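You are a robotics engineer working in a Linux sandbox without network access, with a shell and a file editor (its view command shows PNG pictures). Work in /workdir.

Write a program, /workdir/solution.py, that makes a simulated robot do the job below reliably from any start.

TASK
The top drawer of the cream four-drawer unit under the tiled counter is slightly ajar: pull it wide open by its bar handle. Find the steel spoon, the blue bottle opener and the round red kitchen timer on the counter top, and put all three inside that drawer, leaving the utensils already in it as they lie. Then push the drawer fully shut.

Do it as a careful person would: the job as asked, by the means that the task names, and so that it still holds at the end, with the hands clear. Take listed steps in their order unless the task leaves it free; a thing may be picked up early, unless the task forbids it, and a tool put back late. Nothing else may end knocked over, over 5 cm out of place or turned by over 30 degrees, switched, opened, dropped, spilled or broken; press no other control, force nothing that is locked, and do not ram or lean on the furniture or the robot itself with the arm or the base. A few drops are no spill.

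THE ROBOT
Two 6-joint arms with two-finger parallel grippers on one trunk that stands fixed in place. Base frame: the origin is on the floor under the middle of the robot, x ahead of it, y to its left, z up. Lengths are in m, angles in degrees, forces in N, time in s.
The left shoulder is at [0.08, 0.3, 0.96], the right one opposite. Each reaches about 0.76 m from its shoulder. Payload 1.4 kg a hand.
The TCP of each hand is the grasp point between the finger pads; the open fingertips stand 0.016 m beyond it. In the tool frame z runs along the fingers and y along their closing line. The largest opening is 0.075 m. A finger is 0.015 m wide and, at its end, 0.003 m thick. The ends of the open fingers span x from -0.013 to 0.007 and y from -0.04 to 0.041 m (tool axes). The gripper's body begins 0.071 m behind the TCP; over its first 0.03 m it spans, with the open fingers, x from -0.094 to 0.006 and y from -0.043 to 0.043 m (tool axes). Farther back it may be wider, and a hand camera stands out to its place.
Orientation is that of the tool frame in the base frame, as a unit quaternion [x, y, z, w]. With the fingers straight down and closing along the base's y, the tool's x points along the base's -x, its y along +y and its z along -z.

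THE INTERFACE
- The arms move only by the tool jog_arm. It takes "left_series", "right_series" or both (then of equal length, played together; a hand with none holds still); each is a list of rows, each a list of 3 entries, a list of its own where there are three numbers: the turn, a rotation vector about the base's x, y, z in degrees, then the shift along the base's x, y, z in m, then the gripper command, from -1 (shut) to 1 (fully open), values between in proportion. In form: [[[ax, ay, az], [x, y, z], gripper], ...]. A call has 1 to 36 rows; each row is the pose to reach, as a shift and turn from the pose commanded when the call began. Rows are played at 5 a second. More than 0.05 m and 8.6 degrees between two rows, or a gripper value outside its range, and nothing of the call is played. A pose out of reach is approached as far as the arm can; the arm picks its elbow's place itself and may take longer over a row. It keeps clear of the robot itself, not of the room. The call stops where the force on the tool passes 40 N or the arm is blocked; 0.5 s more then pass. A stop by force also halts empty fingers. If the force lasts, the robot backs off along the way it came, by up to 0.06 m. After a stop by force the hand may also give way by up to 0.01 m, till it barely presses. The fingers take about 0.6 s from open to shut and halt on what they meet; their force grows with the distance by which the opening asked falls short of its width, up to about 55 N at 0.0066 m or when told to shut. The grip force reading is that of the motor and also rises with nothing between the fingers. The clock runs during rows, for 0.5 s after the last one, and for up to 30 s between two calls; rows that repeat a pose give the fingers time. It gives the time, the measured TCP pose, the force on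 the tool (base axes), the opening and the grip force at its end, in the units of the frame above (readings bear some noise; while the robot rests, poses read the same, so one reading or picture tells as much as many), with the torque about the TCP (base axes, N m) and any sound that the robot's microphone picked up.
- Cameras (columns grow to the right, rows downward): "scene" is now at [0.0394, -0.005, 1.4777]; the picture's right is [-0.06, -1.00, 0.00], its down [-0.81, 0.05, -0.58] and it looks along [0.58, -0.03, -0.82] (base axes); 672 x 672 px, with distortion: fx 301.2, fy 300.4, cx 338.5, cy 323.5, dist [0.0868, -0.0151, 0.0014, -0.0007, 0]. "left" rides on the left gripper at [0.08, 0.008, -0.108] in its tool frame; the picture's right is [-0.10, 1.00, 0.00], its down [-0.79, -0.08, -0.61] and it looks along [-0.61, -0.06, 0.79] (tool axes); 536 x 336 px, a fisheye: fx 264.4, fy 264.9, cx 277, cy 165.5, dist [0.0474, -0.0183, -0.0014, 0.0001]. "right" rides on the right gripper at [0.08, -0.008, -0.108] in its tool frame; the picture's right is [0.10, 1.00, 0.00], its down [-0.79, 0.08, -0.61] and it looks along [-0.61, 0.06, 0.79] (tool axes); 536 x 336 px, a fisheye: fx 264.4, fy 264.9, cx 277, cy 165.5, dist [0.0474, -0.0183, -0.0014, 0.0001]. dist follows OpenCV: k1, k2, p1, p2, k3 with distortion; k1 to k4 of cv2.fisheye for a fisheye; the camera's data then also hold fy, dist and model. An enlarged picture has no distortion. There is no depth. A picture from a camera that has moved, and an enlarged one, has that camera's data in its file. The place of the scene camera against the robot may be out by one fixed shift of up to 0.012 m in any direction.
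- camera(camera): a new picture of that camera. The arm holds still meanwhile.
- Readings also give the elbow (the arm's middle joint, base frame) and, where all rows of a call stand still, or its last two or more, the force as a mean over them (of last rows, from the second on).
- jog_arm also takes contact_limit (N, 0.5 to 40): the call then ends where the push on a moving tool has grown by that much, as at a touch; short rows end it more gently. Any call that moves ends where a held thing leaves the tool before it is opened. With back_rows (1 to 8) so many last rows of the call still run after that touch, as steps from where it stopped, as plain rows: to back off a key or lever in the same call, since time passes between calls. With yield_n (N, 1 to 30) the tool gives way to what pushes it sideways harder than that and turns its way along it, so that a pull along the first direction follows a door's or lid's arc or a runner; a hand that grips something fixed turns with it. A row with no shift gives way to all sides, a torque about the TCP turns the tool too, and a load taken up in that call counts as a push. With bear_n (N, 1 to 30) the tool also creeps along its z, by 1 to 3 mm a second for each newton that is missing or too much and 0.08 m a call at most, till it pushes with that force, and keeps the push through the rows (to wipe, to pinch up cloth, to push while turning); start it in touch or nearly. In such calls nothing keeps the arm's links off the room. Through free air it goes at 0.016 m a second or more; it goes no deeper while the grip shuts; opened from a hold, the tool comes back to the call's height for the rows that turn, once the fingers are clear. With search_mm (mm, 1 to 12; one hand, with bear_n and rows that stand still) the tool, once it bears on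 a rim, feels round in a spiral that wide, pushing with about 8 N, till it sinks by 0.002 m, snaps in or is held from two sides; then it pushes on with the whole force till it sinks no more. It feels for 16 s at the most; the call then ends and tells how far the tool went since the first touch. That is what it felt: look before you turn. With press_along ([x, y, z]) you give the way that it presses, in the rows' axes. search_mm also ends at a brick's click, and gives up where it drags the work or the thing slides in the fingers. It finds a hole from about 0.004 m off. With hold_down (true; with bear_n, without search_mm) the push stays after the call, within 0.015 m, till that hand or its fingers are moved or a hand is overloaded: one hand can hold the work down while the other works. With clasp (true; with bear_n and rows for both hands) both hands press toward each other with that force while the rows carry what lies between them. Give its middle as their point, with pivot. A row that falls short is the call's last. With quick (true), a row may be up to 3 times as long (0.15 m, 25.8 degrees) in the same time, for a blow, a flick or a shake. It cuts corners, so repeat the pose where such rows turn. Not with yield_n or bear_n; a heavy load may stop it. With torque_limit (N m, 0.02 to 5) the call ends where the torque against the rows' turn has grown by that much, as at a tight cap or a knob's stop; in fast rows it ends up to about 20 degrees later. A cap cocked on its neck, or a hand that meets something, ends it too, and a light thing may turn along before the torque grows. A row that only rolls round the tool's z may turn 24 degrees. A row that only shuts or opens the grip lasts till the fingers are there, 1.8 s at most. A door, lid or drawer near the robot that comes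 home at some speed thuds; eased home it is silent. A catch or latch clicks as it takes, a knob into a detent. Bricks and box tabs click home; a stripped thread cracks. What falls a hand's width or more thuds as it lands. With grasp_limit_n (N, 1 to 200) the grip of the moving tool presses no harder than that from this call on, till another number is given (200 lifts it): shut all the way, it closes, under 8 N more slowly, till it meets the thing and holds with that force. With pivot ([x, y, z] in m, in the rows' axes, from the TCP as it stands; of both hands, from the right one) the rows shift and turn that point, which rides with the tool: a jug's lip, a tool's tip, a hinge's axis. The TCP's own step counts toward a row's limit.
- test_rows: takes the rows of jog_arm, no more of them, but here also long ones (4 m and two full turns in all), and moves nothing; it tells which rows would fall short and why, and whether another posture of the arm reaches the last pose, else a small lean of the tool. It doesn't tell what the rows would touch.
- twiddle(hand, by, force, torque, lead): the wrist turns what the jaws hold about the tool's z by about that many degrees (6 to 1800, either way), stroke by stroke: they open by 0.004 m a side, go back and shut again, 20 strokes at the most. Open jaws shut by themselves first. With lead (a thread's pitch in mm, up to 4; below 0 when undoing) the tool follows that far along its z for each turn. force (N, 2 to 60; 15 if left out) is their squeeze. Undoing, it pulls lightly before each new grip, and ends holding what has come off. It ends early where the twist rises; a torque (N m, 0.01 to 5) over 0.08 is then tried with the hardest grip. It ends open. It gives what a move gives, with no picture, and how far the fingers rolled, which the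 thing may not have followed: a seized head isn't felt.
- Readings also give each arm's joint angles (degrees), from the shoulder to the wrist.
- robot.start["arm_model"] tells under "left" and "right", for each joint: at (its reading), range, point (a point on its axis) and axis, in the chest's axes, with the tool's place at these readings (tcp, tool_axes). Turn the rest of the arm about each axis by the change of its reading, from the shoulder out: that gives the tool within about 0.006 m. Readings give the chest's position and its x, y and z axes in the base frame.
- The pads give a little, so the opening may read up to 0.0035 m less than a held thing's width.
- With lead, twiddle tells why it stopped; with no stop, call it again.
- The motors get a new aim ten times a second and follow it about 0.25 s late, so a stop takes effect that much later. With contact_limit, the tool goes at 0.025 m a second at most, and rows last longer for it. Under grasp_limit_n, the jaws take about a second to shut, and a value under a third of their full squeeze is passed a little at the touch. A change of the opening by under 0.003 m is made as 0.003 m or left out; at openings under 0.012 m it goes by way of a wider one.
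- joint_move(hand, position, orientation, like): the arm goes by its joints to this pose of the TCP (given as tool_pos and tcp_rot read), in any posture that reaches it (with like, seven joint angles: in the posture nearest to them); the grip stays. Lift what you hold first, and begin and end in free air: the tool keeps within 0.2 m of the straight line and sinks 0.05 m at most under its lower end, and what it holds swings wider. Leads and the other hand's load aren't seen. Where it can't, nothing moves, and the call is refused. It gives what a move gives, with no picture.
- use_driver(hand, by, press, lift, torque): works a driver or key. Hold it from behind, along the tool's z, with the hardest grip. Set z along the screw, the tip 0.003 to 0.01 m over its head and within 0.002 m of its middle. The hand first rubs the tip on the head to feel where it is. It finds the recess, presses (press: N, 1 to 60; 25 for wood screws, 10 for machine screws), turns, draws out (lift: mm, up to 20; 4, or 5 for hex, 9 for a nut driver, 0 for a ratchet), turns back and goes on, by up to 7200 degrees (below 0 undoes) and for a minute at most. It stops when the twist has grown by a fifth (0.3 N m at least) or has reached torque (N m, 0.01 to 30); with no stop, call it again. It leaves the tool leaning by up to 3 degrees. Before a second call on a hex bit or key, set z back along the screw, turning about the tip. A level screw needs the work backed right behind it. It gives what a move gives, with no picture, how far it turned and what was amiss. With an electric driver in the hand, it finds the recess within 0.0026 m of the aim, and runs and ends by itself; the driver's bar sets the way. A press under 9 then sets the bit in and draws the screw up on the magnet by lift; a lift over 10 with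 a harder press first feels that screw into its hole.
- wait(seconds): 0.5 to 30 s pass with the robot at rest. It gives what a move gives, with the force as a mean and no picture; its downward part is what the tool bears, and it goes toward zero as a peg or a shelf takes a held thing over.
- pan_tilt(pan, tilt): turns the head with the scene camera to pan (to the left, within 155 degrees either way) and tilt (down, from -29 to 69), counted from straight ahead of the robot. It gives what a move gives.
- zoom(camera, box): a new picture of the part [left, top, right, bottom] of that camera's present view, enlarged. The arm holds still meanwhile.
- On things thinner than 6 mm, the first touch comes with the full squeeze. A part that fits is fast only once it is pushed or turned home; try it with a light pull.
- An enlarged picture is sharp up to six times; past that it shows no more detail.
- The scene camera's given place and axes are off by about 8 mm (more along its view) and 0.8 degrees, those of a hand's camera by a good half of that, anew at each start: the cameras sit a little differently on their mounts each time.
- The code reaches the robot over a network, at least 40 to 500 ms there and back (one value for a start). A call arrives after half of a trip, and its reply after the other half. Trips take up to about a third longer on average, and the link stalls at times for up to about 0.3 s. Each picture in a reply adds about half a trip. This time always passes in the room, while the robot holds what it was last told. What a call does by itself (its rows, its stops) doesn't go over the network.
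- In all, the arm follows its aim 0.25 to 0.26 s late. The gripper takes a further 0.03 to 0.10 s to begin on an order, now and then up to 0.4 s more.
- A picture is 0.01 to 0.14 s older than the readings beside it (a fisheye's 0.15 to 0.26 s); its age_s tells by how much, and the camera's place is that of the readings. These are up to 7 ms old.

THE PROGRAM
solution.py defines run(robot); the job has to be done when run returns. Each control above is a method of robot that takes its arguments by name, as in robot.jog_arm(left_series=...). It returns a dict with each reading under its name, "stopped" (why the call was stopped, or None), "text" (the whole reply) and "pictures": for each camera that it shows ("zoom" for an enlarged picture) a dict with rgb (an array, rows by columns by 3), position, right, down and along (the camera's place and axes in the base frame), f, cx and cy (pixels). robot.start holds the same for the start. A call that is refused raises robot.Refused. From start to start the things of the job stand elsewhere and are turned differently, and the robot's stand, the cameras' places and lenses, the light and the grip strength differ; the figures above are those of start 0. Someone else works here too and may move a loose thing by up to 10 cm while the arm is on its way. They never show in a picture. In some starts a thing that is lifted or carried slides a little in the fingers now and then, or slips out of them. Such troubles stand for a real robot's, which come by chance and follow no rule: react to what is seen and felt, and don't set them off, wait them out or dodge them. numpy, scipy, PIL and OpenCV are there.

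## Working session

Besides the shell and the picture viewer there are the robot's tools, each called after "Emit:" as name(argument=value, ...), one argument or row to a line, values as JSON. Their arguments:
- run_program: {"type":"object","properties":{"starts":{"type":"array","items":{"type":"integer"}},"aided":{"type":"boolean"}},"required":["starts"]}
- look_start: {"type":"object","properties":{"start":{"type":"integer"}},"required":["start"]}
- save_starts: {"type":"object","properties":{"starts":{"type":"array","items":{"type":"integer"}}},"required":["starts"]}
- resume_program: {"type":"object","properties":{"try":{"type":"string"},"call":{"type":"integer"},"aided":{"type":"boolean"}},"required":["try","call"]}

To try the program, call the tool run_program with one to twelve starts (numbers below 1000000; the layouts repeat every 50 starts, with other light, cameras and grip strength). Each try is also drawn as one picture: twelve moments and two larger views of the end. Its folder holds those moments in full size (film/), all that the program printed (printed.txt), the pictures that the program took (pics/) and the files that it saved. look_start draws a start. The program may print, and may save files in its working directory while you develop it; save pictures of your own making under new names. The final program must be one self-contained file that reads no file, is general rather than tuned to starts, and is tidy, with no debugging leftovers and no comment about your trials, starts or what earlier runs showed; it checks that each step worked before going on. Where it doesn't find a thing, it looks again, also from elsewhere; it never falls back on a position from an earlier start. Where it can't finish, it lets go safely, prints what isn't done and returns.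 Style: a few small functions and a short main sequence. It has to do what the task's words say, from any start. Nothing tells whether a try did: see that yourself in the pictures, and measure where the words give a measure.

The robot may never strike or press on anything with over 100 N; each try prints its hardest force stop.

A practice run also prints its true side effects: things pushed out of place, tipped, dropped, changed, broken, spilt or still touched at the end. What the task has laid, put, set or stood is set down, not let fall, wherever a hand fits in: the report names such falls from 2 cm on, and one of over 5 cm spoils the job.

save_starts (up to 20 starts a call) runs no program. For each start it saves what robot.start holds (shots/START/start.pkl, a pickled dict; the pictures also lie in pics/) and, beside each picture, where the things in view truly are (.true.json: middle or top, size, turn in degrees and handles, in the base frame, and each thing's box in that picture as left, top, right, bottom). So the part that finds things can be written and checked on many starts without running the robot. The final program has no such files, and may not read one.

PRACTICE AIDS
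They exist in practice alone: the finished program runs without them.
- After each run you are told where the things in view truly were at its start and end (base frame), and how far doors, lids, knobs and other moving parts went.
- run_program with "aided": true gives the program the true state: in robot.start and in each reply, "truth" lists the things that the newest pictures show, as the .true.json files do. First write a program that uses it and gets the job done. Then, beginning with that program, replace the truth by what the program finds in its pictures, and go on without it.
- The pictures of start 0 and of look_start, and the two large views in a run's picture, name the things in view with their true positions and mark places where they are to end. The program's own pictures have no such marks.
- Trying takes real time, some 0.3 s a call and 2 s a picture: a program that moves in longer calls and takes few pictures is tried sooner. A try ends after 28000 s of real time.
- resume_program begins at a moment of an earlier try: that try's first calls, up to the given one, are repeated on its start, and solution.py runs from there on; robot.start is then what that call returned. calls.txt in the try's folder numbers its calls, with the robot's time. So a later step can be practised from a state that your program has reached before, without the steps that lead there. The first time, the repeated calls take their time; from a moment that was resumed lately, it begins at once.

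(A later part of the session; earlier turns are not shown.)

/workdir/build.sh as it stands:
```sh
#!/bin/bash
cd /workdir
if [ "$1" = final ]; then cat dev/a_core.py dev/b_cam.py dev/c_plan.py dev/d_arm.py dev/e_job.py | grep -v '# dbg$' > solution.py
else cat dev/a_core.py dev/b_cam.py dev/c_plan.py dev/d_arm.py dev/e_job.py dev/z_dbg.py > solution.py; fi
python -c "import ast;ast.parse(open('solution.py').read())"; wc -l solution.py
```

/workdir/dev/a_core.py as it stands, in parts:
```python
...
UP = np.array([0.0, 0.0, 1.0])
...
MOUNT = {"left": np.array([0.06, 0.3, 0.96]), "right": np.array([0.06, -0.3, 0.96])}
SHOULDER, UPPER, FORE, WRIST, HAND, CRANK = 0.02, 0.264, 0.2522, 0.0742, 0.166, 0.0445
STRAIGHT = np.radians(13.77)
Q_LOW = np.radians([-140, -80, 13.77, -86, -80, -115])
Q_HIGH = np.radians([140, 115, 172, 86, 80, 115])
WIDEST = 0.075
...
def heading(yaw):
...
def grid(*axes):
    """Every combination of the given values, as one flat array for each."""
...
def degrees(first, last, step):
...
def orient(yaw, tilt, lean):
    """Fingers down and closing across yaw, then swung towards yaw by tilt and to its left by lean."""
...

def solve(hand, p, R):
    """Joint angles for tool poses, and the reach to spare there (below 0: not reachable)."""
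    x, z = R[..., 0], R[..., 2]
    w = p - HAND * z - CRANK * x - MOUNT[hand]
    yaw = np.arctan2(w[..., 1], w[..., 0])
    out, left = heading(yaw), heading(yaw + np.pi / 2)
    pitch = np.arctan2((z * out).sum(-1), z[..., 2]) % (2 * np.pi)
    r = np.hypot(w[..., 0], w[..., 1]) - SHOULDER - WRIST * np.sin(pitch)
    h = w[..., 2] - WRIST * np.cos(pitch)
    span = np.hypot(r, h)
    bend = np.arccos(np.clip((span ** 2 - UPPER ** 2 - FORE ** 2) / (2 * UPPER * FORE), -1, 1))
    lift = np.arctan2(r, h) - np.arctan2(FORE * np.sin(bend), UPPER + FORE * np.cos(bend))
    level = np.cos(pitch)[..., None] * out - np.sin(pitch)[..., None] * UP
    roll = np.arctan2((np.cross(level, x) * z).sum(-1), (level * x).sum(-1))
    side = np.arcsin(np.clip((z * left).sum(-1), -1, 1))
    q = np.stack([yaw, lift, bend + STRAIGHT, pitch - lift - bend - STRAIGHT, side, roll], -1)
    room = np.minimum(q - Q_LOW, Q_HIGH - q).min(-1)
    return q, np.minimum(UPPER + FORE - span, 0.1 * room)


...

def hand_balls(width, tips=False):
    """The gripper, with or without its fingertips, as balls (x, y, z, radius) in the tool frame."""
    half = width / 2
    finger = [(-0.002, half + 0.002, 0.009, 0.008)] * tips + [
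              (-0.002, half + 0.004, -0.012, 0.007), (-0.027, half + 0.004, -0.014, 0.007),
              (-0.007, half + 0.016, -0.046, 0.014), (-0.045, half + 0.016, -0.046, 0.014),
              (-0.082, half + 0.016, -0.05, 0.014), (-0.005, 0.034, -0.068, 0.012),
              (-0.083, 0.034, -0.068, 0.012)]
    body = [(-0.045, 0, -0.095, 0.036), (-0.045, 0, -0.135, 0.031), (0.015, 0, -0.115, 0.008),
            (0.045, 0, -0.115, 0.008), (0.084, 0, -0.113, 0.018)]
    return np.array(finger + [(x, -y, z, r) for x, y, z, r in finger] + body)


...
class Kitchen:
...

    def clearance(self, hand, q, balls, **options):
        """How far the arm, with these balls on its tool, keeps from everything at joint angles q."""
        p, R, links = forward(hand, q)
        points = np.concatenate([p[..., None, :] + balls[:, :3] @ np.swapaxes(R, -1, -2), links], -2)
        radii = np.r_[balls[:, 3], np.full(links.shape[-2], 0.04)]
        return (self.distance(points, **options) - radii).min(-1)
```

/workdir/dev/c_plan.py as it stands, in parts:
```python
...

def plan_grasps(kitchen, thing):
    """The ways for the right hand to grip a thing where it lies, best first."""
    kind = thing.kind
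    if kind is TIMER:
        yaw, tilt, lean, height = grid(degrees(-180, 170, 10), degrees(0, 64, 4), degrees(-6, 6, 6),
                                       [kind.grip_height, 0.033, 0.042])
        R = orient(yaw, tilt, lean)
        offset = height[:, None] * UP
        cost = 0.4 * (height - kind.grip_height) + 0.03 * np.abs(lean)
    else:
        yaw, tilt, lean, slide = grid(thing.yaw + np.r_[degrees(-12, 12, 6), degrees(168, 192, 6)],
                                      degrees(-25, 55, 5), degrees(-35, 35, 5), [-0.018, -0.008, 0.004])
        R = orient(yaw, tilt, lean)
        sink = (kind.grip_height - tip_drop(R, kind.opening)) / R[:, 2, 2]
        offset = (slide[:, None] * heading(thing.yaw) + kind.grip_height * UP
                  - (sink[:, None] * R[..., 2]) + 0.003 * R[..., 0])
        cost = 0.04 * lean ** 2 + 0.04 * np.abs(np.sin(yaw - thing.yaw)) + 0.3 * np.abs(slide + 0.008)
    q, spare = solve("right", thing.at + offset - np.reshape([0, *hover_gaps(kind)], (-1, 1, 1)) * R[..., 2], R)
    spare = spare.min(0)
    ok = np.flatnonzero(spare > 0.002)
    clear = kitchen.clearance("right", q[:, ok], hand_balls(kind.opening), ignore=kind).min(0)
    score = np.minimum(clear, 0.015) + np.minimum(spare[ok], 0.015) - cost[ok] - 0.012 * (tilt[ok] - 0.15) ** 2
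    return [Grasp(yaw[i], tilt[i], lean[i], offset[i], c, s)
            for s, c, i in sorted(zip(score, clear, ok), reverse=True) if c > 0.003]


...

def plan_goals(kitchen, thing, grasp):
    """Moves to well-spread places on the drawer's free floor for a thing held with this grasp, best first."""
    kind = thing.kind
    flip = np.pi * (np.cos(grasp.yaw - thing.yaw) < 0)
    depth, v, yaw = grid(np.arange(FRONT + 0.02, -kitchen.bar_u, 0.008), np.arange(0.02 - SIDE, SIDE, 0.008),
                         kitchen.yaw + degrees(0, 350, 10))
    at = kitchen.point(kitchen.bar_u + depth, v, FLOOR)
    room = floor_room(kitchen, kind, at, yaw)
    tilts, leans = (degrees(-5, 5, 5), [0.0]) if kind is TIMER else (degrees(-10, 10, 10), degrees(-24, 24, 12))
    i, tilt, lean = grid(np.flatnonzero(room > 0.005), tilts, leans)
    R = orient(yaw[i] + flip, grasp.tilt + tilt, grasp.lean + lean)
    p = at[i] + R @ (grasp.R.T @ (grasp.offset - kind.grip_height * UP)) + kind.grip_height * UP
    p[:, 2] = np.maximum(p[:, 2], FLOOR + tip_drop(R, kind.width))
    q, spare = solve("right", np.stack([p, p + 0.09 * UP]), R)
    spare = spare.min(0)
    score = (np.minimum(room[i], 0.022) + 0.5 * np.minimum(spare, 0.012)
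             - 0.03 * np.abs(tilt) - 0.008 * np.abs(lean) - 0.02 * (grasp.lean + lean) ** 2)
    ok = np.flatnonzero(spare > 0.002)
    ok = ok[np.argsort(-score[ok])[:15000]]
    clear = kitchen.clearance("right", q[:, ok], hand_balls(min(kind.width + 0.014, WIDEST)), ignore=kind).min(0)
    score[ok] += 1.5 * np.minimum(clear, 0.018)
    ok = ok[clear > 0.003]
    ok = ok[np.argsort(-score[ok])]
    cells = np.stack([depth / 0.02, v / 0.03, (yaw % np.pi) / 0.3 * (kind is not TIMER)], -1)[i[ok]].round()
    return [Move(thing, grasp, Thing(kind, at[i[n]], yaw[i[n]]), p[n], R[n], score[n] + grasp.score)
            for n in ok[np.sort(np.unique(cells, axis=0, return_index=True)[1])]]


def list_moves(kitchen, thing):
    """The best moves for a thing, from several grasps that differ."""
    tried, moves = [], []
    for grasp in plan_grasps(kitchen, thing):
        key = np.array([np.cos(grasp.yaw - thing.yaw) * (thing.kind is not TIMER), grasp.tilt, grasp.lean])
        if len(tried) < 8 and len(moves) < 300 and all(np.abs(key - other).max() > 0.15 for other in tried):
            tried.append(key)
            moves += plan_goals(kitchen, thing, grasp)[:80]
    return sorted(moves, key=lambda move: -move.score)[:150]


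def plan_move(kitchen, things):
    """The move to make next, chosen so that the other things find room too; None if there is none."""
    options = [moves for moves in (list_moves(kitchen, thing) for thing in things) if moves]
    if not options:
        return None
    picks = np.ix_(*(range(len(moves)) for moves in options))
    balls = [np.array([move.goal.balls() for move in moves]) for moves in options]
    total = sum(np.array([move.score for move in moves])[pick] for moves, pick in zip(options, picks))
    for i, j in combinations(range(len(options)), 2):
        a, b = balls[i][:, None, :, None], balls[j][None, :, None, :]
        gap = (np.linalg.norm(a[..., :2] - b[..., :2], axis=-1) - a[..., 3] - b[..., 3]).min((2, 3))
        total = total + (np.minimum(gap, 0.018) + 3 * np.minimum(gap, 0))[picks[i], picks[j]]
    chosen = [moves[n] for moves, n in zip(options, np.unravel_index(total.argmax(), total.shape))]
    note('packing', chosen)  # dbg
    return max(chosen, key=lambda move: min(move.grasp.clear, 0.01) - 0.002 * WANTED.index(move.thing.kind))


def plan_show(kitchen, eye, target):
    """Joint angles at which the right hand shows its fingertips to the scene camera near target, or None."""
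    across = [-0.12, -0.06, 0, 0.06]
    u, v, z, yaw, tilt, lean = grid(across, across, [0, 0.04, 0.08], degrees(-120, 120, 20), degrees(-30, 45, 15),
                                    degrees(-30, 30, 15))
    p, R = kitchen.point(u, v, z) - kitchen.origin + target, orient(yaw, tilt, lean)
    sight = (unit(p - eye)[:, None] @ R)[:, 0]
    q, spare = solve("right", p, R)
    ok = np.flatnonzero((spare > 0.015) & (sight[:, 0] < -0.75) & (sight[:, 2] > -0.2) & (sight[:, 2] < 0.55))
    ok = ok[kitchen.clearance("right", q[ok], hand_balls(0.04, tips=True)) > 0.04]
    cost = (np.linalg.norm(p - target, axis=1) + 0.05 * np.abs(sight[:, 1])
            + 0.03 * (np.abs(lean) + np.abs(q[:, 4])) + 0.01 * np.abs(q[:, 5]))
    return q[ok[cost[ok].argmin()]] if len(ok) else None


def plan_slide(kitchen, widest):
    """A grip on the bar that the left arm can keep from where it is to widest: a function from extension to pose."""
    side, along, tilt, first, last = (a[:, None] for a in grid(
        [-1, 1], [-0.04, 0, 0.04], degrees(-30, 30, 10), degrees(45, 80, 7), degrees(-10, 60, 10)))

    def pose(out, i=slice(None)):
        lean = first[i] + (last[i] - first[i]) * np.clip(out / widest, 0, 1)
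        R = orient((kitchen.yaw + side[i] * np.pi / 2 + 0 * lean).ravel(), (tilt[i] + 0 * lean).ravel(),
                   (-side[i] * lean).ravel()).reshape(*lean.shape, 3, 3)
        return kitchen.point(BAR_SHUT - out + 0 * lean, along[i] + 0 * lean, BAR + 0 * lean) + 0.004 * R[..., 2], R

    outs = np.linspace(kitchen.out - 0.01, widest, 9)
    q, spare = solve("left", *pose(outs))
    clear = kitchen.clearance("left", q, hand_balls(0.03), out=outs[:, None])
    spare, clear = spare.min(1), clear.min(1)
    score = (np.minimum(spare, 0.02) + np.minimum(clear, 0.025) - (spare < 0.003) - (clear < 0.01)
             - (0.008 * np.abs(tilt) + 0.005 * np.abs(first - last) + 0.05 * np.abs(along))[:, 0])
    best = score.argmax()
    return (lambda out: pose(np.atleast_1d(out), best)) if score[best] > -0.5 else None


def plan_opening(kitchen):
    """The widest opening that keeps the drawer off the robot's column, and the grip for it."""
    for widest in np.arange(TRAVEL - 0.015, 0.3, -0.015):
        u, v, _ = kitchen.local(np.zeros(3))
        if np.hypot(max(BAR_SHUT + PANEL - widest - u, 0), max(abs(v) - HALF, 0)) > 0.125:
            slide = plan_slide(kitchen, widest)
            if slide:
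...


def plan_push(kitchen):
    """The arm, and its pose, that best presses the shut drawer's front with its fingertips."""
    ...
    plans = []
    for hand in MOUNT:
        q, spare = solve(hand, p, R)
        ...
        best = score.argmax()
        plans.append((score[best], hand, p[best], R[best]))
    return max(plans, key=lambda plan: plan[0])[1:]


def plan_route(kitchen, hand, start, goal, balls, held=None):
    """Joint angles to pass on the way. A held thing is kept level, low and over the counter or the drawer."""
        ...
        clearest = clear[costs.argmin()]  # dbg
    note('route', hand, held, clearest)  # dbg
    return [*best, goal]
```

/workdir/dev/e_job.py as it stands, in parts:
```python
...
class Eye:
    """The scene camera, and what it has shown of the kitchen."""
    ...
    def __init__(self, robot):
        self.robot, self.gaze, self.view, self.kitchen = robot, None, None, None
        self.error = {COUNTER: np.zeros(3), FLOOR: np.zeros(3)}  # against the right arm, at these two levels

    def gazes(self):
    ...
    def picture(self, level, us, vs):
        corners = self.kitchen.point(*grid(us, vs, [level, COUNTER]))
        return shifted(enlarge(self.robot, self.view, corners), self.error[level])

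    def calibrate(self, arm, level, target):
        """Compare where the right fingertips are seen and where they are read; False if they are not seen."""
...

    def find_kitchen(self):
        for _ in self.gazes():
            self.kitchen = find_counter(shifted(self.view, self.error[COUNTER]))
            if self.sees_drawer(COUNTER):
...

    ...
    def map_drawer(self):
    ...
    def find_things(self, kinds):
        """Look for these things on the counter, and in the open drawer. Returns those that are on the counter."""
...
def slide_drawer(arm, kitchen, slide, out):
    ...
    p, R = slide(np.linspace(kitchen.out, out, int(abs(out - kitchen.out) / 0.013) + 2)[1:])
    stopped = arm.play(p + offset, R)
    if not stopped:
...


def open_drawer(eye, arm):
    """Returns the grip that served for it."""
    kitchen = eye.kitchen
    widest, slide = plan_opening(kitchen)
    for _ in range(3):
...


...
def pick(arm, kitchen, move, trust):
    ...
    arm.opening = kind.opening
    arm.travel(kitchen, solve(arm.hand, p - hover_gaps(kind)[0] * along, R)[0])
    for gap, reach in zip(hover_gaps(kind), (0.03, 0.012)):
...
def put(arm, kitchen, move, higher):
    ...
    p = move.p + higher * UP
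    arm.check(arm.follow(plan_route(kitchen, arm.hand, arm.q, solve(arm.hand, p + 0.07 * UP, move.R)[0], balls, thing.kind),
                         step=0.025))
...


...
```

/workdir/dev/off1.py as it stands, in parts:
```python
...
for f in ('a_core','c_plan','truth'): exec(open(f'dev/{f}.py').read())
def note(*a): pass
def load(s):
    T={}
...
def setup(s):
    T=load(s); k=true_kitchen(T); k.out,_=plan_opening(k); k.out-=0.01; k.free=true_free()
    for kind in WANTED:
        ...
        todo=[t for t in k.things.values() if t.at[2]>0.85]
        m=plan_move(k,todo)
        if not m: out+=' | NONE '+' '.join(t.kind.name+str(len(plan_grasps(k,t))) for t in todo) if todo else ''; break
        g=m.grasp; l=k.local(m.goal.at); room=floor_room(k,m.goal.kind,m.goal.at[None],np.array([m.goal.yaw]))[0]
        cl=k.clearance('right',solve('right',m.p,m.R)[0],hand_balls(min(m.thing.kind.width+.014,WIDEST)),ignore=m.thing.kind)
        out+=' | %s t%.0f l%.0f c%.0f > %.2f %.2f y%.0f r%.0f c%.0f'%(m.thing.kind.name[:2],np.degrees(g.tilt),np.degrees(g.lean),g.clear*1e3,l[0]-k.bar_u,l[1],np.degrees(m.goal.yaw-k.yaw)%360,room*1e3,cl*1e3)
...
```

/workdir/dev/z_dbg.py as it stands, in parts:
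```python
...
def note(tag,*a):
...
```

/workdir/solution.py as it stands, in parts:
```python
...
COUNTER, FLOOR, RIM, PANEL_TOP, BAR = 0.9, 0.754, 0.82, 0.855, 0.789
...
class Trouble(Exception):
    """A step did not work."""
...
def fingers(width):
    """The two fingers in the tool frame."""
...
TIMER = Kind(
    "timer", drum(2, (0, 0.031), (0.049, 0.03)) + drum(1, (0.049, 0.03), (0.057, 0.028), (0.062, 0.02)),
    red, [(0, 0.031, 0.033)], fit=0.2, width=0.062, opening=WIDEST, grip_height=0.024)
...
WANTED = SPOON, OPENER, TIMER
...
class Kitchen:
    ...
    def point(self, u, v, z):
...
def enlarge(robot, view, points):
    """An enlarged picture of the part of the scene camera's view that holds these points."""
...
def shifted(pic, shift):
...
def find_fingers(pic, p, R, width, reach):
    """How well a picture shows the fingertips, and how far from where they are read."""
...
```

```bash
cd /workdir && mkdir -p dev/old && cp dev/[a-e]_*.py dev/z_dbg.py dev/old/ && python - <<'E'
import re
s=open('dev/a_core.py').read()
i=s.index('def solve(hand'); j=s.index('def hand_balls')
s=s[:i]+'''class Chain:
    """The geometry of an arm whose joints stand off their readings by offsets."""

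    def __init__(self, mount, offsets=0):
        self.mount, self.offsets = mount, offsets

    def solve(self, p, R):
        """Joint readings for tool poses, and the reach to spare there (below 0: not reachable)."""
        x, z = R[..., 0], R[..., 2]
        w = p - HAND * z - CRANK * x - self.mount
        yaw = np.arctan2(w[..., 1], w[..., 0])
        out, left = heading(yaw), heading(yaw + np.pi / 2)
        pitch = np.arctan2((z * out).sum(-1), z[..., 2]) % (2 * np.pi)
        r = np.hypot(w[..., 0], w[..., 1]) - SHOULDER - WRIST * np.sin(pitch)
        h = w[..., 2] - WRIST * np.cos(pitch)
        span = np.hypot(r, h)
        bend = np.arccos(np.clip((span ** 2 - UPPER ** 2 - FORE ** 2) / (2 * UPPER * FORE), -1, 1))
        lift = np.arctan2(r, h) - np.arctan2(FORE * np.sin(bend), UPPER + FORE * np.cos(bend))
        level = np.cos(pitch)[..., None] * out - np.sin(pitch)[..., None] * UP
        roll = np.arctan2((np.cross(level, x) * z).sum(-1), (level * x).sum(-1))
        side = np.arcsin(np.clip((z * left).sum(-1), -1, 1))
        q = np.stack([yaw, lift, bend + STRAIGHT, pitch - lift - bend - STRAIGHT, side, roll], -1) - self.offsets
        room = np.minimum(q - Q_LOW, Q_HIGH - q).min(-1)
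        return q, np.minimum(UPPER + FORE - span - STRETCH, 0.1 * room)

    def forward(self, q):
        """Tool poses for joint readings, and points along the arm's links."""
        yaw, lift, elbow, wrist, side, roll = np.moveaxis((q + self.offsets)[..., None], -2, 0)
        out, left = heading(yaw[..., 0]), heading(yaw[..., 0] + np.pi / 2)

        def way(pitch):
            return np.sin(pitch) * out + np.cos(pitch) * UP

        pitch = lift + elbow + wrist
        a = self.mount + SHOULDER * out
        b = a + UPPER * way(lift)
        c = b + FORE * way(lift + elbow - STRAIGHT)
        d = c + WRIST * way(pitch)
        z, level = np.cos(side) * way(pitch) + np.sin(side) * left, way(pitch + np.pi / 2)
        x = np.cos(roll) * level + np.sin(roll) * np.cross(z, level)
        links = np.stack([b, (2 * b + c) / 3, (b + 2 * c) / 3, c, d, d - 0.055 * level], -2)
        return d + HAND * z + CRANK * x, np.stack([x, np.cross(z, x), z], -1), links


'''+s[j:]
s=s.replace('STRAIGHT = np.radians(13.77)\n','STRAIGHT = np.radians(13.77)\nSTRETCH = 0.004  # so near to its full length, an arm reads false forces\n')
s=s.replace('def clearance(self, hand, q,','def clearance(self, arm, q,').replace('p, R, links = forward(hand, q)','p, R, links = arm.forward(q)')
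open('dev/a_core.py','w').write(s)

s=open('dev/c_plan.py').read()
i=s.index('def plan_show'); j=s.index('def plan_slide')
s=s[:i]+'''def plan_view(kitchen, arm, target, tilt):
    """Joint angles at which the hand, tilted about so far, has its camera on target; None if there are none."""
    yaw, tilts, gap = grid(degrees(-120, 120, 10), tilt + degrees(-10, 10, 10), np.arange(0.14, 0.33, 0.03))
    R = orient(yaw, tilts, 0)
    q, spare = arm.solve(target - gap[:, None] * R[..., 2], R)
    ok = np.flatnonzero(spare > 0.012)
    ok = ok[kitchen.clearance(arm, q[ok], hand_balls(WIDEST, tips=True)) > 0.05]
    cost = gap + 0.2 * np.abs(tilts - tilt) + 0.05 * np.abs(q[:, 4:]).sum(1)
    return q[ok[cost[ok].argmin()]] if len(ok) else None


'''+s[j:]
for f in ('plan_grasps','plan_goals','list_moves','plan_move','plan_slide','plan_opening'):
    s=re.sub(rf'{f}\(kitchen\b',f'{f}(kitchen, arm',s)
s=re.sub(r'(?<![.\w])solve\(("right"|"left"|hand), ','arm.solve(',s)
s=re.sub(r'(?<![.\w])forward\(hand, ','arm.forward(',s)
s=re.sub(r'clearance\(("right"|"left"|hand), ','clearance(arm, ',s)
s=s.replace('plan_route(kitchen, hand,','plan_route(kitchen, arm,').replace("note('route', hand,","note('route', arm.hand,")
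s=s.replace('def plan_push(kitchen):','def plan_push(kitchen, arms):').replace('for hand in MOUNT:','for arm in arms:').replace('(score[best], hand, p','(score[best], arm, p')
s=s.replace('for the right hand to grip','to grip').replace('the left arm can keep','the arm can keep')
open('dev/c_plan.py','w').write(s)
s=open('dev/off1.py').read()
s=s.replace("def note(*a): pass","def note(*a): pass\nRIGHT,LEFT=Chain(MOUNT['right']),Chain(MOUNT['left'])").replace('plan_opening(k)','plan_opening(k,LEFT)').replace('plan_move(k,','plan_move(k,RIGHT,').replace('plan_grasps(k,','plan_grasps(k,RIGHT,').replace("k.clearance('right',solve('right',","k.clearance(RIGHT,RIGHT.solve(")
open('dev/off1.py','w').write(s)
E
(python dev/off1.py $(seq 0 18) > /tmp/o1.txt & python dev/off1.py $(seq 19 37) > /tmp/o2.txt; wait); cat /tmp/o1.txt /tmp/o2.txt
```

```text
 0 0.45 | sp t20 l0 c21 > 0.16 -0.20 y340 r8 c10 | bo t40 l-20 c15 > 0.12 -0.08 y290 r23 c17 | ti t20 l0 c29 > 0.35 -0.21 y280 r7 c16 14
 1 0.45 | sp t35 l0 c18 > 0.39 -0.16 y280 r15 c5 | bo t30 l10 c19 > 0.12 -0.17 y110 r18 c18 | ti t48 l0 c19 > 0.15 -0.07 y280 r21 c14 10
 2 0.37 | sp t50 l10 c13 > 0.23 -0.03 y180 r10 c5 | bo t55 l20 c10 > 0.11 -0.02 y90 r13 c19 | ti t64 l0 c24 > 0.14 -0.18 y90 r27 c8 11
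 3 0.45 | sp t20 l-15 c19 > 0.15 -0.19 y150 r14 c13 | bo t30 l20 c17 > 0.40 -0.16 y90 r23 c6 | ti t48 l0 c19 > 0.15 -0.07 y90 r31 c17 12
 4 0.45 | sp t20 l5 c20 > 0.34 -0.20 y200 r13 c4 | bo t40 l15 c16 > 0.12 -0.08 y280 r22 c16 | ti t36 l0 c28 > 0.15 -0.20 y90 r19 c11 12
 5 0.45 | sp t30 l-15 c18 > 0.40 -0.16 y280 r15 c6 | bo t45 l5 c15 > 0.12 -0.08 y290 r23 c17 | ti t40 l0 c27 > 0.15 -0.20 y90 r19 c11 12
 6 0.45 | sp t20 l5 c20 > 0.15 -0.17 y140 r17 c10 | bo t40 l-10 c16 > 0.40 -0.16 y90 r23 c5 | ti t40 l0 c27 > 0.15 -0.07 y90 r29 c17 13
 7 0.45 | sp t10 l10 c20 > 0.11 -0.15 y270 r26 c18 | bo t25 l0 c20 > 0.16 -0.10 y270 r21 c20 8
 8 0.45 | sp t10 l-10 c20 > 0.16 -0.15 y260 r23 c18 | bo t20 l15 c19 > 0.12 -0.10 y80 r20 c17 | ti t16 l0 c29 > 0.36 -0.21 y280 r7 c15 15
 9 0.45 | bo t40 l-20 c15 > 0.12 -0.08 y290 r23 c18 | ti t32 l0 c28 > 0.15 -0.20 y260 r19 c11 4
10 0.45 | sp t40 l10 c16 > 0.11 -0.16 y270 r14 c4 | bo t45 l-10 c15 > 0.16 -0.17 y280 r12 c11 | NONE timer0 9
11 0.45 | sp t10 l0 c21 > 0.16 -0.11 y90 r22 c19 | bo t10 l15 c15 > 0.11 -0.15 y270 r22 c15 | ti t32 l0 c28 > 0.34 -0.21 y270 r7 c15 13
12 0.45 | sp t20 l0 c21 > 0.35 -0.20 y20 r14 c5 | bo t30 l10 c19 > 0.12 -0.08 y280 r22 c18 | ti t36 l0 c28 > 0.15 -0.20 y90 r19 c11 11
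13 0.45 | sp t10 l10 c20 > 0.11 -0.14 y90 r23 c18 | bo t20 l15 c19 > 0.16 -0.15 y80 r24 c17 | ti t24 l0 c29 > 0.34 -0.21 y270 r7 c14 12
14 0.45 | sp t10 l10 c20 > 0.34 -0.20 y200 r13 c4 | bo t15 l25 c18 > 0.12 -0.17 y110 r18 c16 | ti t48 l0 c27 > 0.15 -0.07 y280 r21 c14 13
15 0.45 | sp t30 l-15 c18 > 0.16 -0.15 y270 r22 c5 | bo t30 l20 c17 > 0.11 -0.15 y90 r22 c10 | ti t60 l0 c8 > 0.39 -0.11 y40 r14 c5 10
16 0.45 | sp t10 l5 c21 > 0.11 -0.12 y90 r26 c18 | bo t20 l10 c19 > 0.16 -0.10 y260 r22 c18 | ti t16 l0 c29 > 0.36 -0.21 y100 r7 c15 16
17 0.45 | sp t35 l5 c18 > 0.40 -0.16 y280 r15 c5 | bo t35 l20 c16 > 0.12 -0.18 y290 r6 c17 | ti t48 l0 c27 > 0.15 -0.07 y100 r28 c15 11
18 0.45 | sp t15 l0 c21 > 0.16 -0.14 y90 r23 c19 | bo t25 l10 c19 > 0.11 -0.11 y270 r22 c9 | ti t24 l0 c29 > 0.34 -0.21 y90 r7 c14 13
19 0.45 | sp t30 l-10 c19 > 0.40 -0.15 y100 r16 c4 | bo t30 l10 c19 > 0.12 -0.17 y110 r18 c18 | ti t44 l0 c27 > 0.15 -0.07 y100 r21 c15 11
20 0.39 | sp t10 l0 c21 > 0.16 -0.04 y180 r15 c19 | ti t28 l0 c29 > 0.16 -0.11 y180 r25 c19 5
21 0.45 | sp t10 l-10 c20 > 0.16 -0.14 y80 r24 c21 | bo t10 l10 c20 > 0.12 -0.11 y90 r22 c11 | ti t40 l0 c27 > 0.36 -0.21 y90 r9 c7 12
22 0.45 | sp t15 l5 c21 > 0.11 -0.13 y90 r26 c17 | bo t20 l-30 c16 > 0.16 -0.12 y270 r21 c20 | ti t20 l0 c29 > 0.36 -0.21 y100 r7 c16 12
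23 0.45 | sp t20 l0 c21 > 0.35 -0.20 y20 r14 c5 | bo t25 l10 c19 > 0.12 -0.17 y110 r18 c17 | ti t48 l0 c19 > 0.15 -0.07 y280 r21 c14 10
24 0.45 | sp t20 l15 c19 > 0.34 -0.20 y200 r13 c6 | bo t25 l10 c19 > 0.12 -0.17 y110 r18 c17 | ti t48 l0 c27 > 0.15 -0.07 y100 r21 c14 13
25 0.45 | sp t35 l5 c18 > 0.40 -0.15 y100 r16 c6 | ti t32 l0 c28 > 0.15 -0.20 y70 r24 c10 | bo t40 l-10 c16 > 0.13 -0.09 y250 r16 c11 15
26 0.45 | sp t30 l-10 c19 > 0.39 -0.16 y270 r14 c3 | bo t30 l5 c19 > 0.11 -0.17 y100 r13 c17 | ti t48 l0 c24 > 0.16 -0.08 y280 r19 c7 12
27 0.45 | sp t10 l10 c20 > 0.11 -0.15 y270 r26 c18 | bo t15 l0 c21 > 0.40 -0.11 y270 r12 c17 | ti t24 l0 c29 > 0.16 -0.10 y350 r21 c23 13
28 0.45 | sp t10 l0 c21 > 0.16 -0.11 y90 r22 c19 | bo t15 l-5 c21 > 0.11 -0.14 y270 r22 c15 | ti t36 l0 c28 > 0.36 -0.21 y90 r9 c10 12
29 0.45 | sp t5 l5 c21 > 0.11 -0.15 y270 r26 c18 | bo t40 l-15 c16 > 0.40 -0.16 y100 r24 c8 | ti t24 l0 c29 > 0.16 -0.11 y110 r18 c16 14
30 0.45 | sp t35 l0 c18 > 0.16 -0.16 y260 r15 c5 | bo t15 l30 c16 > 0.11 -0.16 y80 r23 c12 | ti t36 l0 c28 > 0.36 -0.21 y90 r9 c10 12
31 0.45 | sp t15 l5 c21 > 0.35 -0.20 y10 r15 c4 | bo t30 l10 c19 > 0.12 -0.08 y280 r22 c18 | ti t36 l0 c28 > 0.15 -0.20 y270 r19 c11 12
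32 0.37 | sp t55 l10 c12 > 0.11 -0.04 y280 r20 c16 | bo t45 l-15 c14 > 0.16 -0.08 y110 r8 c9 | ti t60 l0 c25 > 0.14 -0.18 y90 r22 c8 13
33 0.45 | sp t20 l-5 c20 > 0.11 -0.11 y270 r24 c17 | bo t10 l-10 c20 > 0.40 -0.11 y270 r16 c16 | ti t44 l0 c27 > 0.16 -0.07 y340 r15 c15 12
34 0.45 | sp t10 l-15 c20 > 0.16 -0.15 y260 r23 c18 | bo t10 l10 c20 > 0.12 -0.11 y260 r21 c18 | ti t32 l0 c28 > 0.34 -0.21 y270 r7 c15 12
35 0.45 | sp t10 l10 c20 > 0.14 -0.10 y60 r24 c19 | bo t10 l-15 c20 > 0.40 -0.12 y270 r16 c16 | ti t40 l0 c27 > 0.15 -0.20 y270 r19 c11 12
36 0.45 | sp t0 l-10 c20 > 0.40 -0.13 y270 r13 c18 | bo t30 l-25 c16 > 0.16 -0.03 y180 r16 c18 | ti t20 l0 c29 > 0.16 -0.11 y180 r25 c18 16
37 0.37 | sp t55 l15 c11 > 0.11 -0.04 y280 r20 c17 | ti t52 l0 c26 > 0.14 -0.18 y270 r27 c9 | NONE bottle opener0 5
```

```bash
cd /workdir && cat > dev/d_arm.py <<'E'


# ---------------------------------------------------------------- moving

class Arm(Chain):
    """One arm of the robot. Its poses are true ones, as far as it is calibrated."""

    def __init__(self, robot, hand):
        super().__init__(MOUNT[hand])
        self.robot, self.hand, self.state = robot, hand, robot.start
        self.nominal = Chain(MOUNT[hand])
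        self.opening = WIDEST
        self.first = self.q
        self.folded = np.radians([0 if hand == "left" else -60, -40, 120, 70, 0, 0])
        self.sightings = []  # joint readings, the camera's place and a ray in the tool frame, and the point seen

    @property
    def reading(self):
        turn = Rotation.from_quat(self.state[self.hand + "_tcp_rot"])
        return np.array(self.state[self.hand + "_tool_pos"]), turn.as_matrix()

    @property
    def q(self):
        return self.nominal.solve(*self.reading)[0]

    @property
    def p(self):
        return self.forward(self.q)[0]

    @property
    def R(self):
        return self.forward(self.q)[1]

    @property
    def width(self):
        return self.state[self.hand + "_width"]

    @property
    def force(self):
        return np.array(self.state[self.hand + "_contact_force"])

    def play(self, way, **limits):
        """Pass through these joint readings, one for each row; returns why it was stopped, or None."""
        p, R, _ = self.nominal.forward(self.q)
        for first in range(0, len(way), 36):
            places, turns, _ = self.nominal.forward(np.array(way[first:first + 36]))
            rows = [[Rotation.from_matrix(turn @ R.T).as_rotvec(degrees=True).tolist(), (place - p).tolist(),
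                     2 * self.opening / WIDEST - 1] for place, turn in zip(places, turns)]
            self.state = self.robot.jog_arm(**{self.hand + "_series": rows}, **limits)
            if self.state["stopped"]:
                return self.state["stopped"]
            p, R = places[-1], turns[-1]
        return None

    def line(self, p, R=None, step=0.025, **limits):
        turn = np.zeros(3) if R is None else Rotation.from_matrix(R @ self.R.T).as_rotvec()
        count = int(max(np.linalg.norm(p - self.p) / step, np.linalg.norm(turn) / 0.1)) + 1
        share = np.arange(1, count + 1)[:, None] / count
        way, _ = self.solve(self.p + share * (p - self.p), Rotation.from_rotvec(share * turn).as_matrix() @ self.R)
        return self.play(way, **limits)

    def settle(self, p, R, within=0.002):
        """Go to a pose close by, making up for the soft joints for as long as that brings it closer."""
        off = np.linalg.norm(p - self.p)
        for _ in range(4):
            if off < within or self.line(p, R):
                return
            before, off = off, np.linalg.norm(p - self.p)
            if off > max(0.7 * before, 0.004):
                return

    def follow(self, way, step=0.035):
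        """Swing through these joint readings; returns why it was stopped, or None."""
        way = np.array([self.q, *way])
        fine = np.concatenate([np.linspace(a, b, 200) for a, b in zip(way, way[1:])])
        p, R, _ = self.forward(fine)
        turns = Rotation.from_matrix(R[1:] @ np.swapaxes(R[:-1], 1, 2)).magnitude()
        rows = np.cumsum(np.maximum(np.linalg.norm(np.diff(p, axis=0), axis=1) / step, turns / 0.12))
        picks = np.searchsorted(rows, np.linspace(0, rows[-1], int(rows[-1]) + 2)[1:]) + 1
        return self.play(fine[np.minimum(picks, len(fine) - 1)])

    def travel(self, kitchen, goal):
        self.check(self.follow(plan_route(kitchen, self, self.q, goal, hand_balls(self.opening, tips=True))))

    def reach(self, kitchen, p, R):
        self.travel(kitchen, self.solve(p, R)[0])
        self.settle(p, R)

    def rest(self, kitchen):
        self.travel(kitchen, self.folded)

    def fold(self):
        """From the starting pose: rise over the counter's height, then draw back out of the view."""
        self.check(self.line(self.p + [-0.01, 0, 0.07]))
        self.check(self.follow([np.r_[self.q[0], self.folded[1:]], self.folded]))

    def check(self, stopped):
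        if stopped:
            raise Trouble(f"the {self.hand} arm was stopped: {stopped}")

    def grip(self, opening):
        self.opening = min(opening, WIDEST)
        self.play([self.q])

    def touch_down(self, lowest, force=3):
        """Let the tool creep down until it rests on something."""
        while self.p[2] > lowest:
            before = self.p[2]
            self.check(self.play([self.q] * 6, bear_n=force, press_along=[0, 0, -1]))
            note('touch', self.p[2] - before, self.force)  # dbg
            if before - self.p[2] < 0.008:
                return

    def look(self):
        """A picture from the hand's camera, whose place is corrected by where it shows the fingers."""
        pic = self.robot.camera(camera=self.hand)["pictures"][self.hand]
        p, R = self.reading
        turn = self.R @ R.T
        pic = {**pic, **{axis: turn @ pic[axis] for axis in ("right", "down", "along")},
               "position": self.p + turn @ (pic["position"] - p)}
        fit, shift = find_fingers(pic, self.p, self.R, self.width, 0.012)
        note('hand', self.hand, fit, shift @ self.R)  # dbg
        return shifted(pic, shift * (fit > 0.1))
E
cat > dev/exp8.py <<'E'

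def job(robot):
    eye, arms = Eye(robot), {hand: Arm(robot, hand) for hand in MOUNT}
    for arm in arms.values(): arm.fold()
    k = eye.find_kitchen(); eye.find_things(WANTED); D=[]
    def tour(arm,targets):
        arm.opening=WIDEST
        for name,t in targets:
            for tilt in (-10,15,40):
                q=plan_view(k,arm,t,np.radians(tilt))
                if q is None: continue
                arm.travel(k,q); arm.play([arm.q])
                r=robot.camera(camera=arm.hand)
                D.append(dict(hand=arm.hand,name=name,tilt=tilt,q=arm.q,first=arm.first,reading=arm.reading,w=arm.width,pic=r['pictures'][arm.hand],truth=r.get('truth'),k=(k.origin,k.yaw,k.out),things={n.name:(t.at,t.yaw) for n,t in k.things.items()}))
        arm.rest(k)
    try:
        tour(arms['left'],[('bar',k.point(k.bar_u,0,BAR))]+[(n.name,t.at) for n,t in k.things.items() if n is TIMER])
        slide = open_drawer(eye, arms["left"])
        eye.map_drawer(); eye.find_things(WANTED)
        tour(arms['right'],[(n.name,t.at+0.02*UP) for n,t in k.things.items()])
    finally: pickle.dump(D,open('tour.pkl','wb'))
_run=job
E
python - <<'E'
s=open('/workdir/dev/e_job.py').read()
i=s.index('    def calibrate'); j=s.index('    def find_kitchen')
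s=s[:i]+s[j:]
s=s.replace("        self.error = {COUNTER: np.zeros(3), FLOOR: np.zeros(3)}  # against the right arm, at these two levels\n","")
s=s.replace("shifted(enlarge(self.robot, self.view, corners), self.error[level])","enlarge(self.robot, self.view, corners)").replace("shifted(self.view, self.error[COUNTER])","self.view")
s=s.replace("arm.play(p + offset, R)","arm.play(arm.solve(p + offset, R)[0])").replace("plan_opening(kitchen)","plan_opening(kitchen, arm)").replace("solve(arm.hand, ","arm.solve(").replace("plan_route(kitchen, arm.hand,","plan_route(kitchen, arm,")
open('/workdir/dev/e_job.py','w').write(s)
E
./build.sh && cat dev/exp8.py >> solution.py
```

```text
1106 solution.py
```

Emit:
run_program(
  starts=[51],
  aided=true,
)

```text
start 51: the program ran to its end; ended at 82 s after 56 calls; force stops 0; side effects: none; picture: runs/017_start51/film.png
truly, at the start (base frame, m): top drawer middle [0.86, -0.097, 0.772], slid to 0.05 (shut 0.0, open 0.475); bottle opener middle [0.58, -0.209, 0.912], turned -15.0 degrees; steel spoon middle [0.476, -0.378, 0.908], turned 121.0 degrees; kitchen timer middle [0.679, -0.17, 0.917], turned -135.0 degrees; dial middle [0.679, -0.17, 0.948], turned to 0.0 degrees (shut 0.0, open 355.0); hand towel middle [0.52, 0.588, 1.116], its own corners [[0.406, 0.678, 0.989], [0.609, 0.481, 0.992], [0.626, 0.504, 0.995], [0.43, 0.696, 0.999]], 7% lying open; left cupboard door middle [0.38, -0.367, 0.506], turned to 0.0 degrees (shut 0.0, open 108.0); blender lid middle [0.499, -0.64, 0.922], turned -135.0 degrees
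truly, at the end (base frame, m): top drawer middle [0.577, 0.186, 0.772], slid to 0.4503 (shut 0.0, open 0.475); bottle opener middle [0.58, -0.209, 0.912], turned -15.0 degrees; top drawer inside top [0.624, 0.139, 0.754], turned -135.0 degrees; steel spoon middle [0.476, -0.378, 0.908], turned 121.0 degrees; kitchen timer middle [0.679, -0.17, 0.917], turned -135.0 degrees; hand towel middle [0.52, 0.588, 1.116], its own corners [[0.406, 0.678, 0.989], [0.609, 0.481, 0.992], [0.626, 0.504, 0.995], [0.43, 0.696, 0.999]], 7% lying open; measuring cup middle [0.49, 0.048, 0.78], turned -45.0 degrees; blender lid middle [0.499, -0.64, 0.922], turned -135.0 degrees
truly, parts that move: top drawer slides from 0 (shut) to 475 (open) mm: 50 at the start, 50 to 450.3 on the way, 450.3 at the end; dial turns from 0 (shut) to 355 (open) degrees: 0 at the start, 0 to 0 on the way, 0 at the end; left cupboard door turns from 0 (shut) to 108 (open) degrees: 0 at the start, 0 to 0 on the way, 0 at the end; second drawer slides from 0 (shut) to 475 (open) mm: 0 at the start, 0 to 0 on the way, 0 at the end; kitchen scale tare button slides from 0 (shut) to 2 (open) mm: -0 at the start, -0 to -0 on the way, -0 at the end; third drawer slides from 0 (shut) to 475 (open) mm: 0 at the start, 0 to 0 on the way, 0 at the end
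```

Emit:
run_program(
  starts=[53,156,102,110,137],
  aided=true,
)

```text
start 53: the program ran to its end; ended at 90 s after 46 calls; force stops 0; side effects: none; picture: runs/018_start53/film.png
truly, at the start (base frame, m): top drawer middle [0.896, -0.132, 0.772], slid to 0.05 (shut 0.0, open 0.475); bottle opener middle [0.607, -0.235, 0.912], turned -74.0 degrees; steel spoon middle [0.581, -0.433, 0.908], turned 60.0 degrees; kitchen timer middle [0.698, -0.327, 0.917], turned -47.0 degrees; hand towel middle [0.556, 0.553, 1.116], its own corners [[0.441, 0.642, 0.989], [0.645, 0.446, 0.992], [0.662, 0.468, 0.995], [0.465, 0.661, 0.999]], 7% lying open; dial middle [0.698, -0.327, 0.948], turned to 0.0 degrees (shut 0.0, open 355.0); left cupboard door middle [0.416, -0.403, 0.506], turned to 0.0 degrees (shut 0.0, open 108.0); blender lid middle [0.534, -0.675, 0.922], turned -135.0 degrees
truly, at the end (base frame, m): top drawer middle [0.609, 0.155, 0.772], slid to 0.4561 (shut 0.0, open 0.475); bottle opener middle [0.607, -0.235, 0.912], turned -74.0 degrees; top drawer inside top [0.655, 0.108, 0.754], turned -135.0 degrees; steel spoon middle [0.581, -0.433, 0.908], turned 60.0 degrees; kitchen timer middle [0.698, -0.327, 0.917], turned -47.0 degrees; hand towel middle [0.556, 0.553, 1.116], its own corners [[0.441, 0.642, 0.989], [0.645, 0.446, 0.992], [0.662, 0.468, 0.995], [0.465, 0.661, 0.999]], 7% lying open
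truly, parts that move: top drawer slides from 0 (shut) to 475 (open) mm: 50 at the start, 50 to 456.1 on the way, 456.1 at the end; dial turns from 0 (shut) to 355 (open) degrees: 0 at the start, 0 to 0 on the way, 0 at the end; left cupboard door turns from 0 (shut) to 108 (open) degrees: 0 at the start, 0 to 0 on the way, 0 at the end; kitchen scale tare button slides from 0 (shut) to 2 (open) mm: -0 at the start, -0 to -0 on the way, -0 at the end; second drawer slides from 0 (shut) to 475 (open) mm: 0 at the start, 0 to 0 on the way, 0 at the end; third drawer slides from 0 (shut) to 475 (open) mm: 0 at the start, 0 to 0 on the way, 0 at the end

start 156: the program ran to its end; ended at 90 s after 50 calls; force stops 0; side effects: none; picture: runs/018_start156/film.png
truly, at the start (base frame, m): top drawer middle [0.896, -0.132, 0.772], slid to 0.05 (shut 0.0, open 0.475); bottle opener middle [0.678, -0.319, 0.912], turned 0.0 degrees; steel spoon middle [0.544, -0.387, 0.908], turned -54.0 degrees; kitchen timer middle [0.58, -0.238, 0.917], turned -28.0 degrees; dial middle [0.58, -0.238, 0.948], turned to 0.0 degrees (shut 0.0, open 355.0); hand towel middle [0.556, 0.553, 1.116], its own corners [[0.441, 0.642, 0.989], [0.645, 0.446, 0.992], [0.662, 0.468, 0.995], [0.465, 0.661, 0.999]], 7% lying open; left cupboard door middle [0.416, -0.403, 0.506], turned to 0.0 degrees (shut 0.0, open 108.0); blender lid middle [0.534, -0.675, 0.922], turned -135.0 degrees
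truly, at the end (base frame, m): top drawer middle [0.612, 0.151, 0.772], slid to 0.4508 (shut 0.0, open 0.475); bottle opener middle [0.678, -0.319, 0.912], turned 0.0 degrees; top drawer inside top [0.659, 0.105, 0.754], turned -135.0 degrees; steel spoon middle [0.544, -0.387, 0.908], turned -54.0 degrees; kitchen timer middle [0.58, -0.238, 0.917], turned -28.0 degrees; hand towel middle [0.556, 0.553, 1.116], its own corners [[0.441, 0.642, 0.989], [0.645, 0.446, 0.992], [0.662, 0.468, 0.995], [0.465, 0.661, 0.999]], 7% lying open
truly, parts that move: top drawer slides from 0 (shut) to 475 (open) mm: 50 at the start, 49.3 to 450.8 on the way, 450.8 at the end; dial turns from 0 (shut) to 355 (open) degrees: 0 at the start, 0 to 0 on the way, 0 at the end; left cupboard door turns from 0 (shut) to 108 (open) degrees: 0 at the start, 0 to 0 on the way, 0 at the end; kitchen scale tare button slides from 0 (shut) to 2 (open) mm: -0 at the start, -0 to -0 on the way, -0 at the end; second drawer slides from 0 (shut) to 475 (open) mm: 0 at the start, 0 to 0 on the way, 0 at the end; third drawer slides from 0 (shut) to 475 (open) mm: 0 at the start, 0 to 0 on the way, 0 at the end

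start 102: the program ran to its end; ended at 98 s after 52 calls; force stops 0; side effects: none; picture: runs/018_start102/film.png
truly, at the start (base frame, m): top drawer middle [0.827, 0.19, 0.772], slid to 0.05 (shut 0.0, open 0.475); bottle opener middle [0.741, -0.109, 0.912], turned -19.0 degrees; steel spoon middle [0.712, -0.27, 0.908], turned -176.0 degrees; kitchen timer middle [0.684, 0.006, 0.917], turned -35.0 degrees; dish cloth middle [0.765, 0.306, 0.906], its own corners [[0.646, 0.343, 0.903], [0.648, 0.339, 0.91], [0.865, 0.371, 0.909], [0.864, 0.376, 0.903]], 53% lying open; hand towel middle [0.102, 0.434, 1.116], its own corners [[-0.042, 0.416, 0.989], [0.241, 0.421, 0.992], [0.237, 0.449, 0.995], [-0.038, 0.446, 0.999]], 7% lying open; dial middle [0.684, 0.006, 0.948], turned to 0.0 degrees (shut 0.0, open 355.0)
truly, at the end (base frame, m): top drawer middle [0.486, 0.19, 0.772], slid to 0.3909 (shut 0.0, open 0.475); bottle opener middle [0.741, -0.109, 0.912], turned -19.0 degrees; top drawer inside top [0.552, 0.19, 0.754], turned -90.0 degrees; steel spoon middle [0.712, -0.27, 0.908], turned -176.0 degrees; kitchen timer middle [0.684, 0.079, 0.917], turned -31.0 degrees; hand towel middle [0.102, 0.434, 1.116], its own corners [[-0.042, 0.416, 0.989], [0.241, 0.421, 0.992], [0.237, 0.449, 0.995], [-0.038, 0.446, 0.999]], 7% lying open; whisk middle [0.522, 0.36, 0.78], turned 0.0 degrees; silicone spatula middle [0.522, 0.27, 0.76], turned 0.0 degrees; wooden spoon middle [0.522, 0.19, 0.762], turned 0.0 degrees
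truly, parts that move: top drawer slides from 0 (shut) to 475 (open) mm: 50 at the start, 49.2 to 390.9 on the way, 390.9 at the end; dial turns from 0 (shut) to 355 (open) degrees: 0 at the start, 0 to 0 on the way, 0 at the end; second drawer slides from 0 (shut) to 475 (open) mm: 0 at the start, 0 to 0 on the way, 0 at the end; kitchen scale tare button slides from 0 (shut) to 2 (open) mm: -0 at the start, -0 to -0 on the way, -0 at the end; third drawer slides from 0 (shut) to 475 (open) mm: 0 at the start, 0 to 0 on the way, 0 at the end

start 110: the program ran to its end; ended at 81 s after 44 calls; force stops 0; side effects: none; picture: runs/018_start110/film.png
truly, at the start (base frame, m): top drawer middle [0.931, -0.026, 0.772], slid to 0.05 (shut 0.0, open 0.475); bottle opener middle [0.602, -0.139, 0.912], turned -112.0 degrees; steel spoon middle [0.513, -0.359, 0.908], turned -133.0 degrees; kitchen timer middle [0.808, -0.159, 0.917], turned -150.0 degrees; left cupboard door middle [0.451, -0.297, 0.506], turned to 0.0 degrees (shut 0.0, open 108.0); blender lid middle [0.569, -0.569, 0.922], turned -135.0 degrees
truly, at the end (base frame, m): top drawer middle [0.648, 0.257, 0.772], slid to 0.4507 (shut 0.0, open 0.475); bottle opener middle [0.602, -0.139, 0.912], turned -112.0 degrees; top drawer inside top [0.695, 0.211, 0.754], turned -135.0 degrees; steel spoon middle [0.513, -0.359, 0.908], turned -133.0 degrees; kitchen timer middle [0.808, -0.159, 0.917], turned -150.0 degrees; measuring cup middle [0.56, 0.119, 0.78], turned -45.0 degrees
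truly, parts that move: top drawer slides from 0 (shut) to 475 (open) mm: 50 at the start, 50 to 450.7 on the way, 450.7 at the end; left cupboard door turns from 0 (shut) to 108 (open) degrees: 0 at the start, 0 to 0 on the way, 0 at the end; dial turns from 0 (shut) to 355 (open) degrees: 0 at the start, 0 to 0 on the way, 0 at the end; second drawer slides from 0 (shut) to 475 (open) mm: 0 at the start, 0 to 0 on the way, 0 at the end; kitchen scale tare button slides from 0 (shut) to 2 (open) mm: -0 at the start, -0 to -0 on the way, -0 at the end; third drawer slides from 0 (shut) to 475 (open) mm: 0 at the start, 0 to 0 on the way, 0 at the end

start 137: the program ran to its end; ended at 83 s after 50 calls; force stops 0; side effects: none; picture: runs/018_start137/film.png
truly, at the start (base frame, m): top drawer middle [0.827, 0.19, 0.772], slid to 0.05 (shut 0.0, open 0.475); bottle opener middle [0.797, -0.03, 0.912], turned 76.0 degrees; top drawer inside top [0.893, 0.19, 0.754], turned -90.0 degrees; steel spoon middle [0.737, -0.331, 0.908], turned -173.0 degrees; kitchen timer middle [0.675, -0.109, 0.917], turned -132.0 degrees; dial middle [0.675, -0.109, 0.948], turned to 0.0 degrees (shut 0.0, open 355.0); dish cloth middle [0.765, 0.306, 0.906], its own corners [[0.646, 0.343, 0.903], [0.648, 0.339, 0.91], [0.865, 0.371, 0.909], [0.864, 0.376, 0.903]], 53% lying open; hand towel middle [0.102, 0.434, 1.116], its own corners [[-0.042, 0.416, 0.989], [0.241, 0.421, 0.992], [0.237, 0.449, 0.995], [-0.038, 0.446, 0.999]], 7% lying open
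truly, at the end (base frame, m): top drawer middle [0.515, 0.19, 0.772], slid to 0.3621 (shut 0.0, open 0.475); bottle opener middle [0.797, -0.03, 0.912], turned 76.0 degrees; top drawer inside top [0.581, 0.19, 0.754], turned -90.0 degrees; steel spoon middle [0.737, -0.331, 0.908], turned -173.0 degrees; kitchen timer middle [0.675, -0.109, 0.917], turned -132.0 degrees; hand towel middle [0.102, 0.434, 1.116], its own corners [[-0.042, 0.416, 0.989], [0.241, 0.421, 0.992], [0.237, 0.449, 0.995], [-0.038, 0.446, 0.999]], 7% lying open; whisk middle [0.551, 0.36, 0.78], turned 0.0 degrees
truly, parts that move: top drawer slides from 0 (shut) to 475 (open) mm: 50 at the start, 49.9 to 362.1 on the way, 362.1 at the end; dial turns from 0 (shut) to 355 (open) degrees: 0 at the start, 0 to 0 on the way, 0 at the end; second drawer slides from 0 (shut) to 475 (open) mm: 0 at the start, 0 to 0 on the way, 0 at the end; kitchen scale tare button slides from 0 (shut) to 2 (open) mm: -0 at the start, -0 to -0 on the way, -0 at the end; third drawer slides from 0 (shut) to 475 (open) mm: 0 at the start, 0 to 0 on the way, 0 at the end
```

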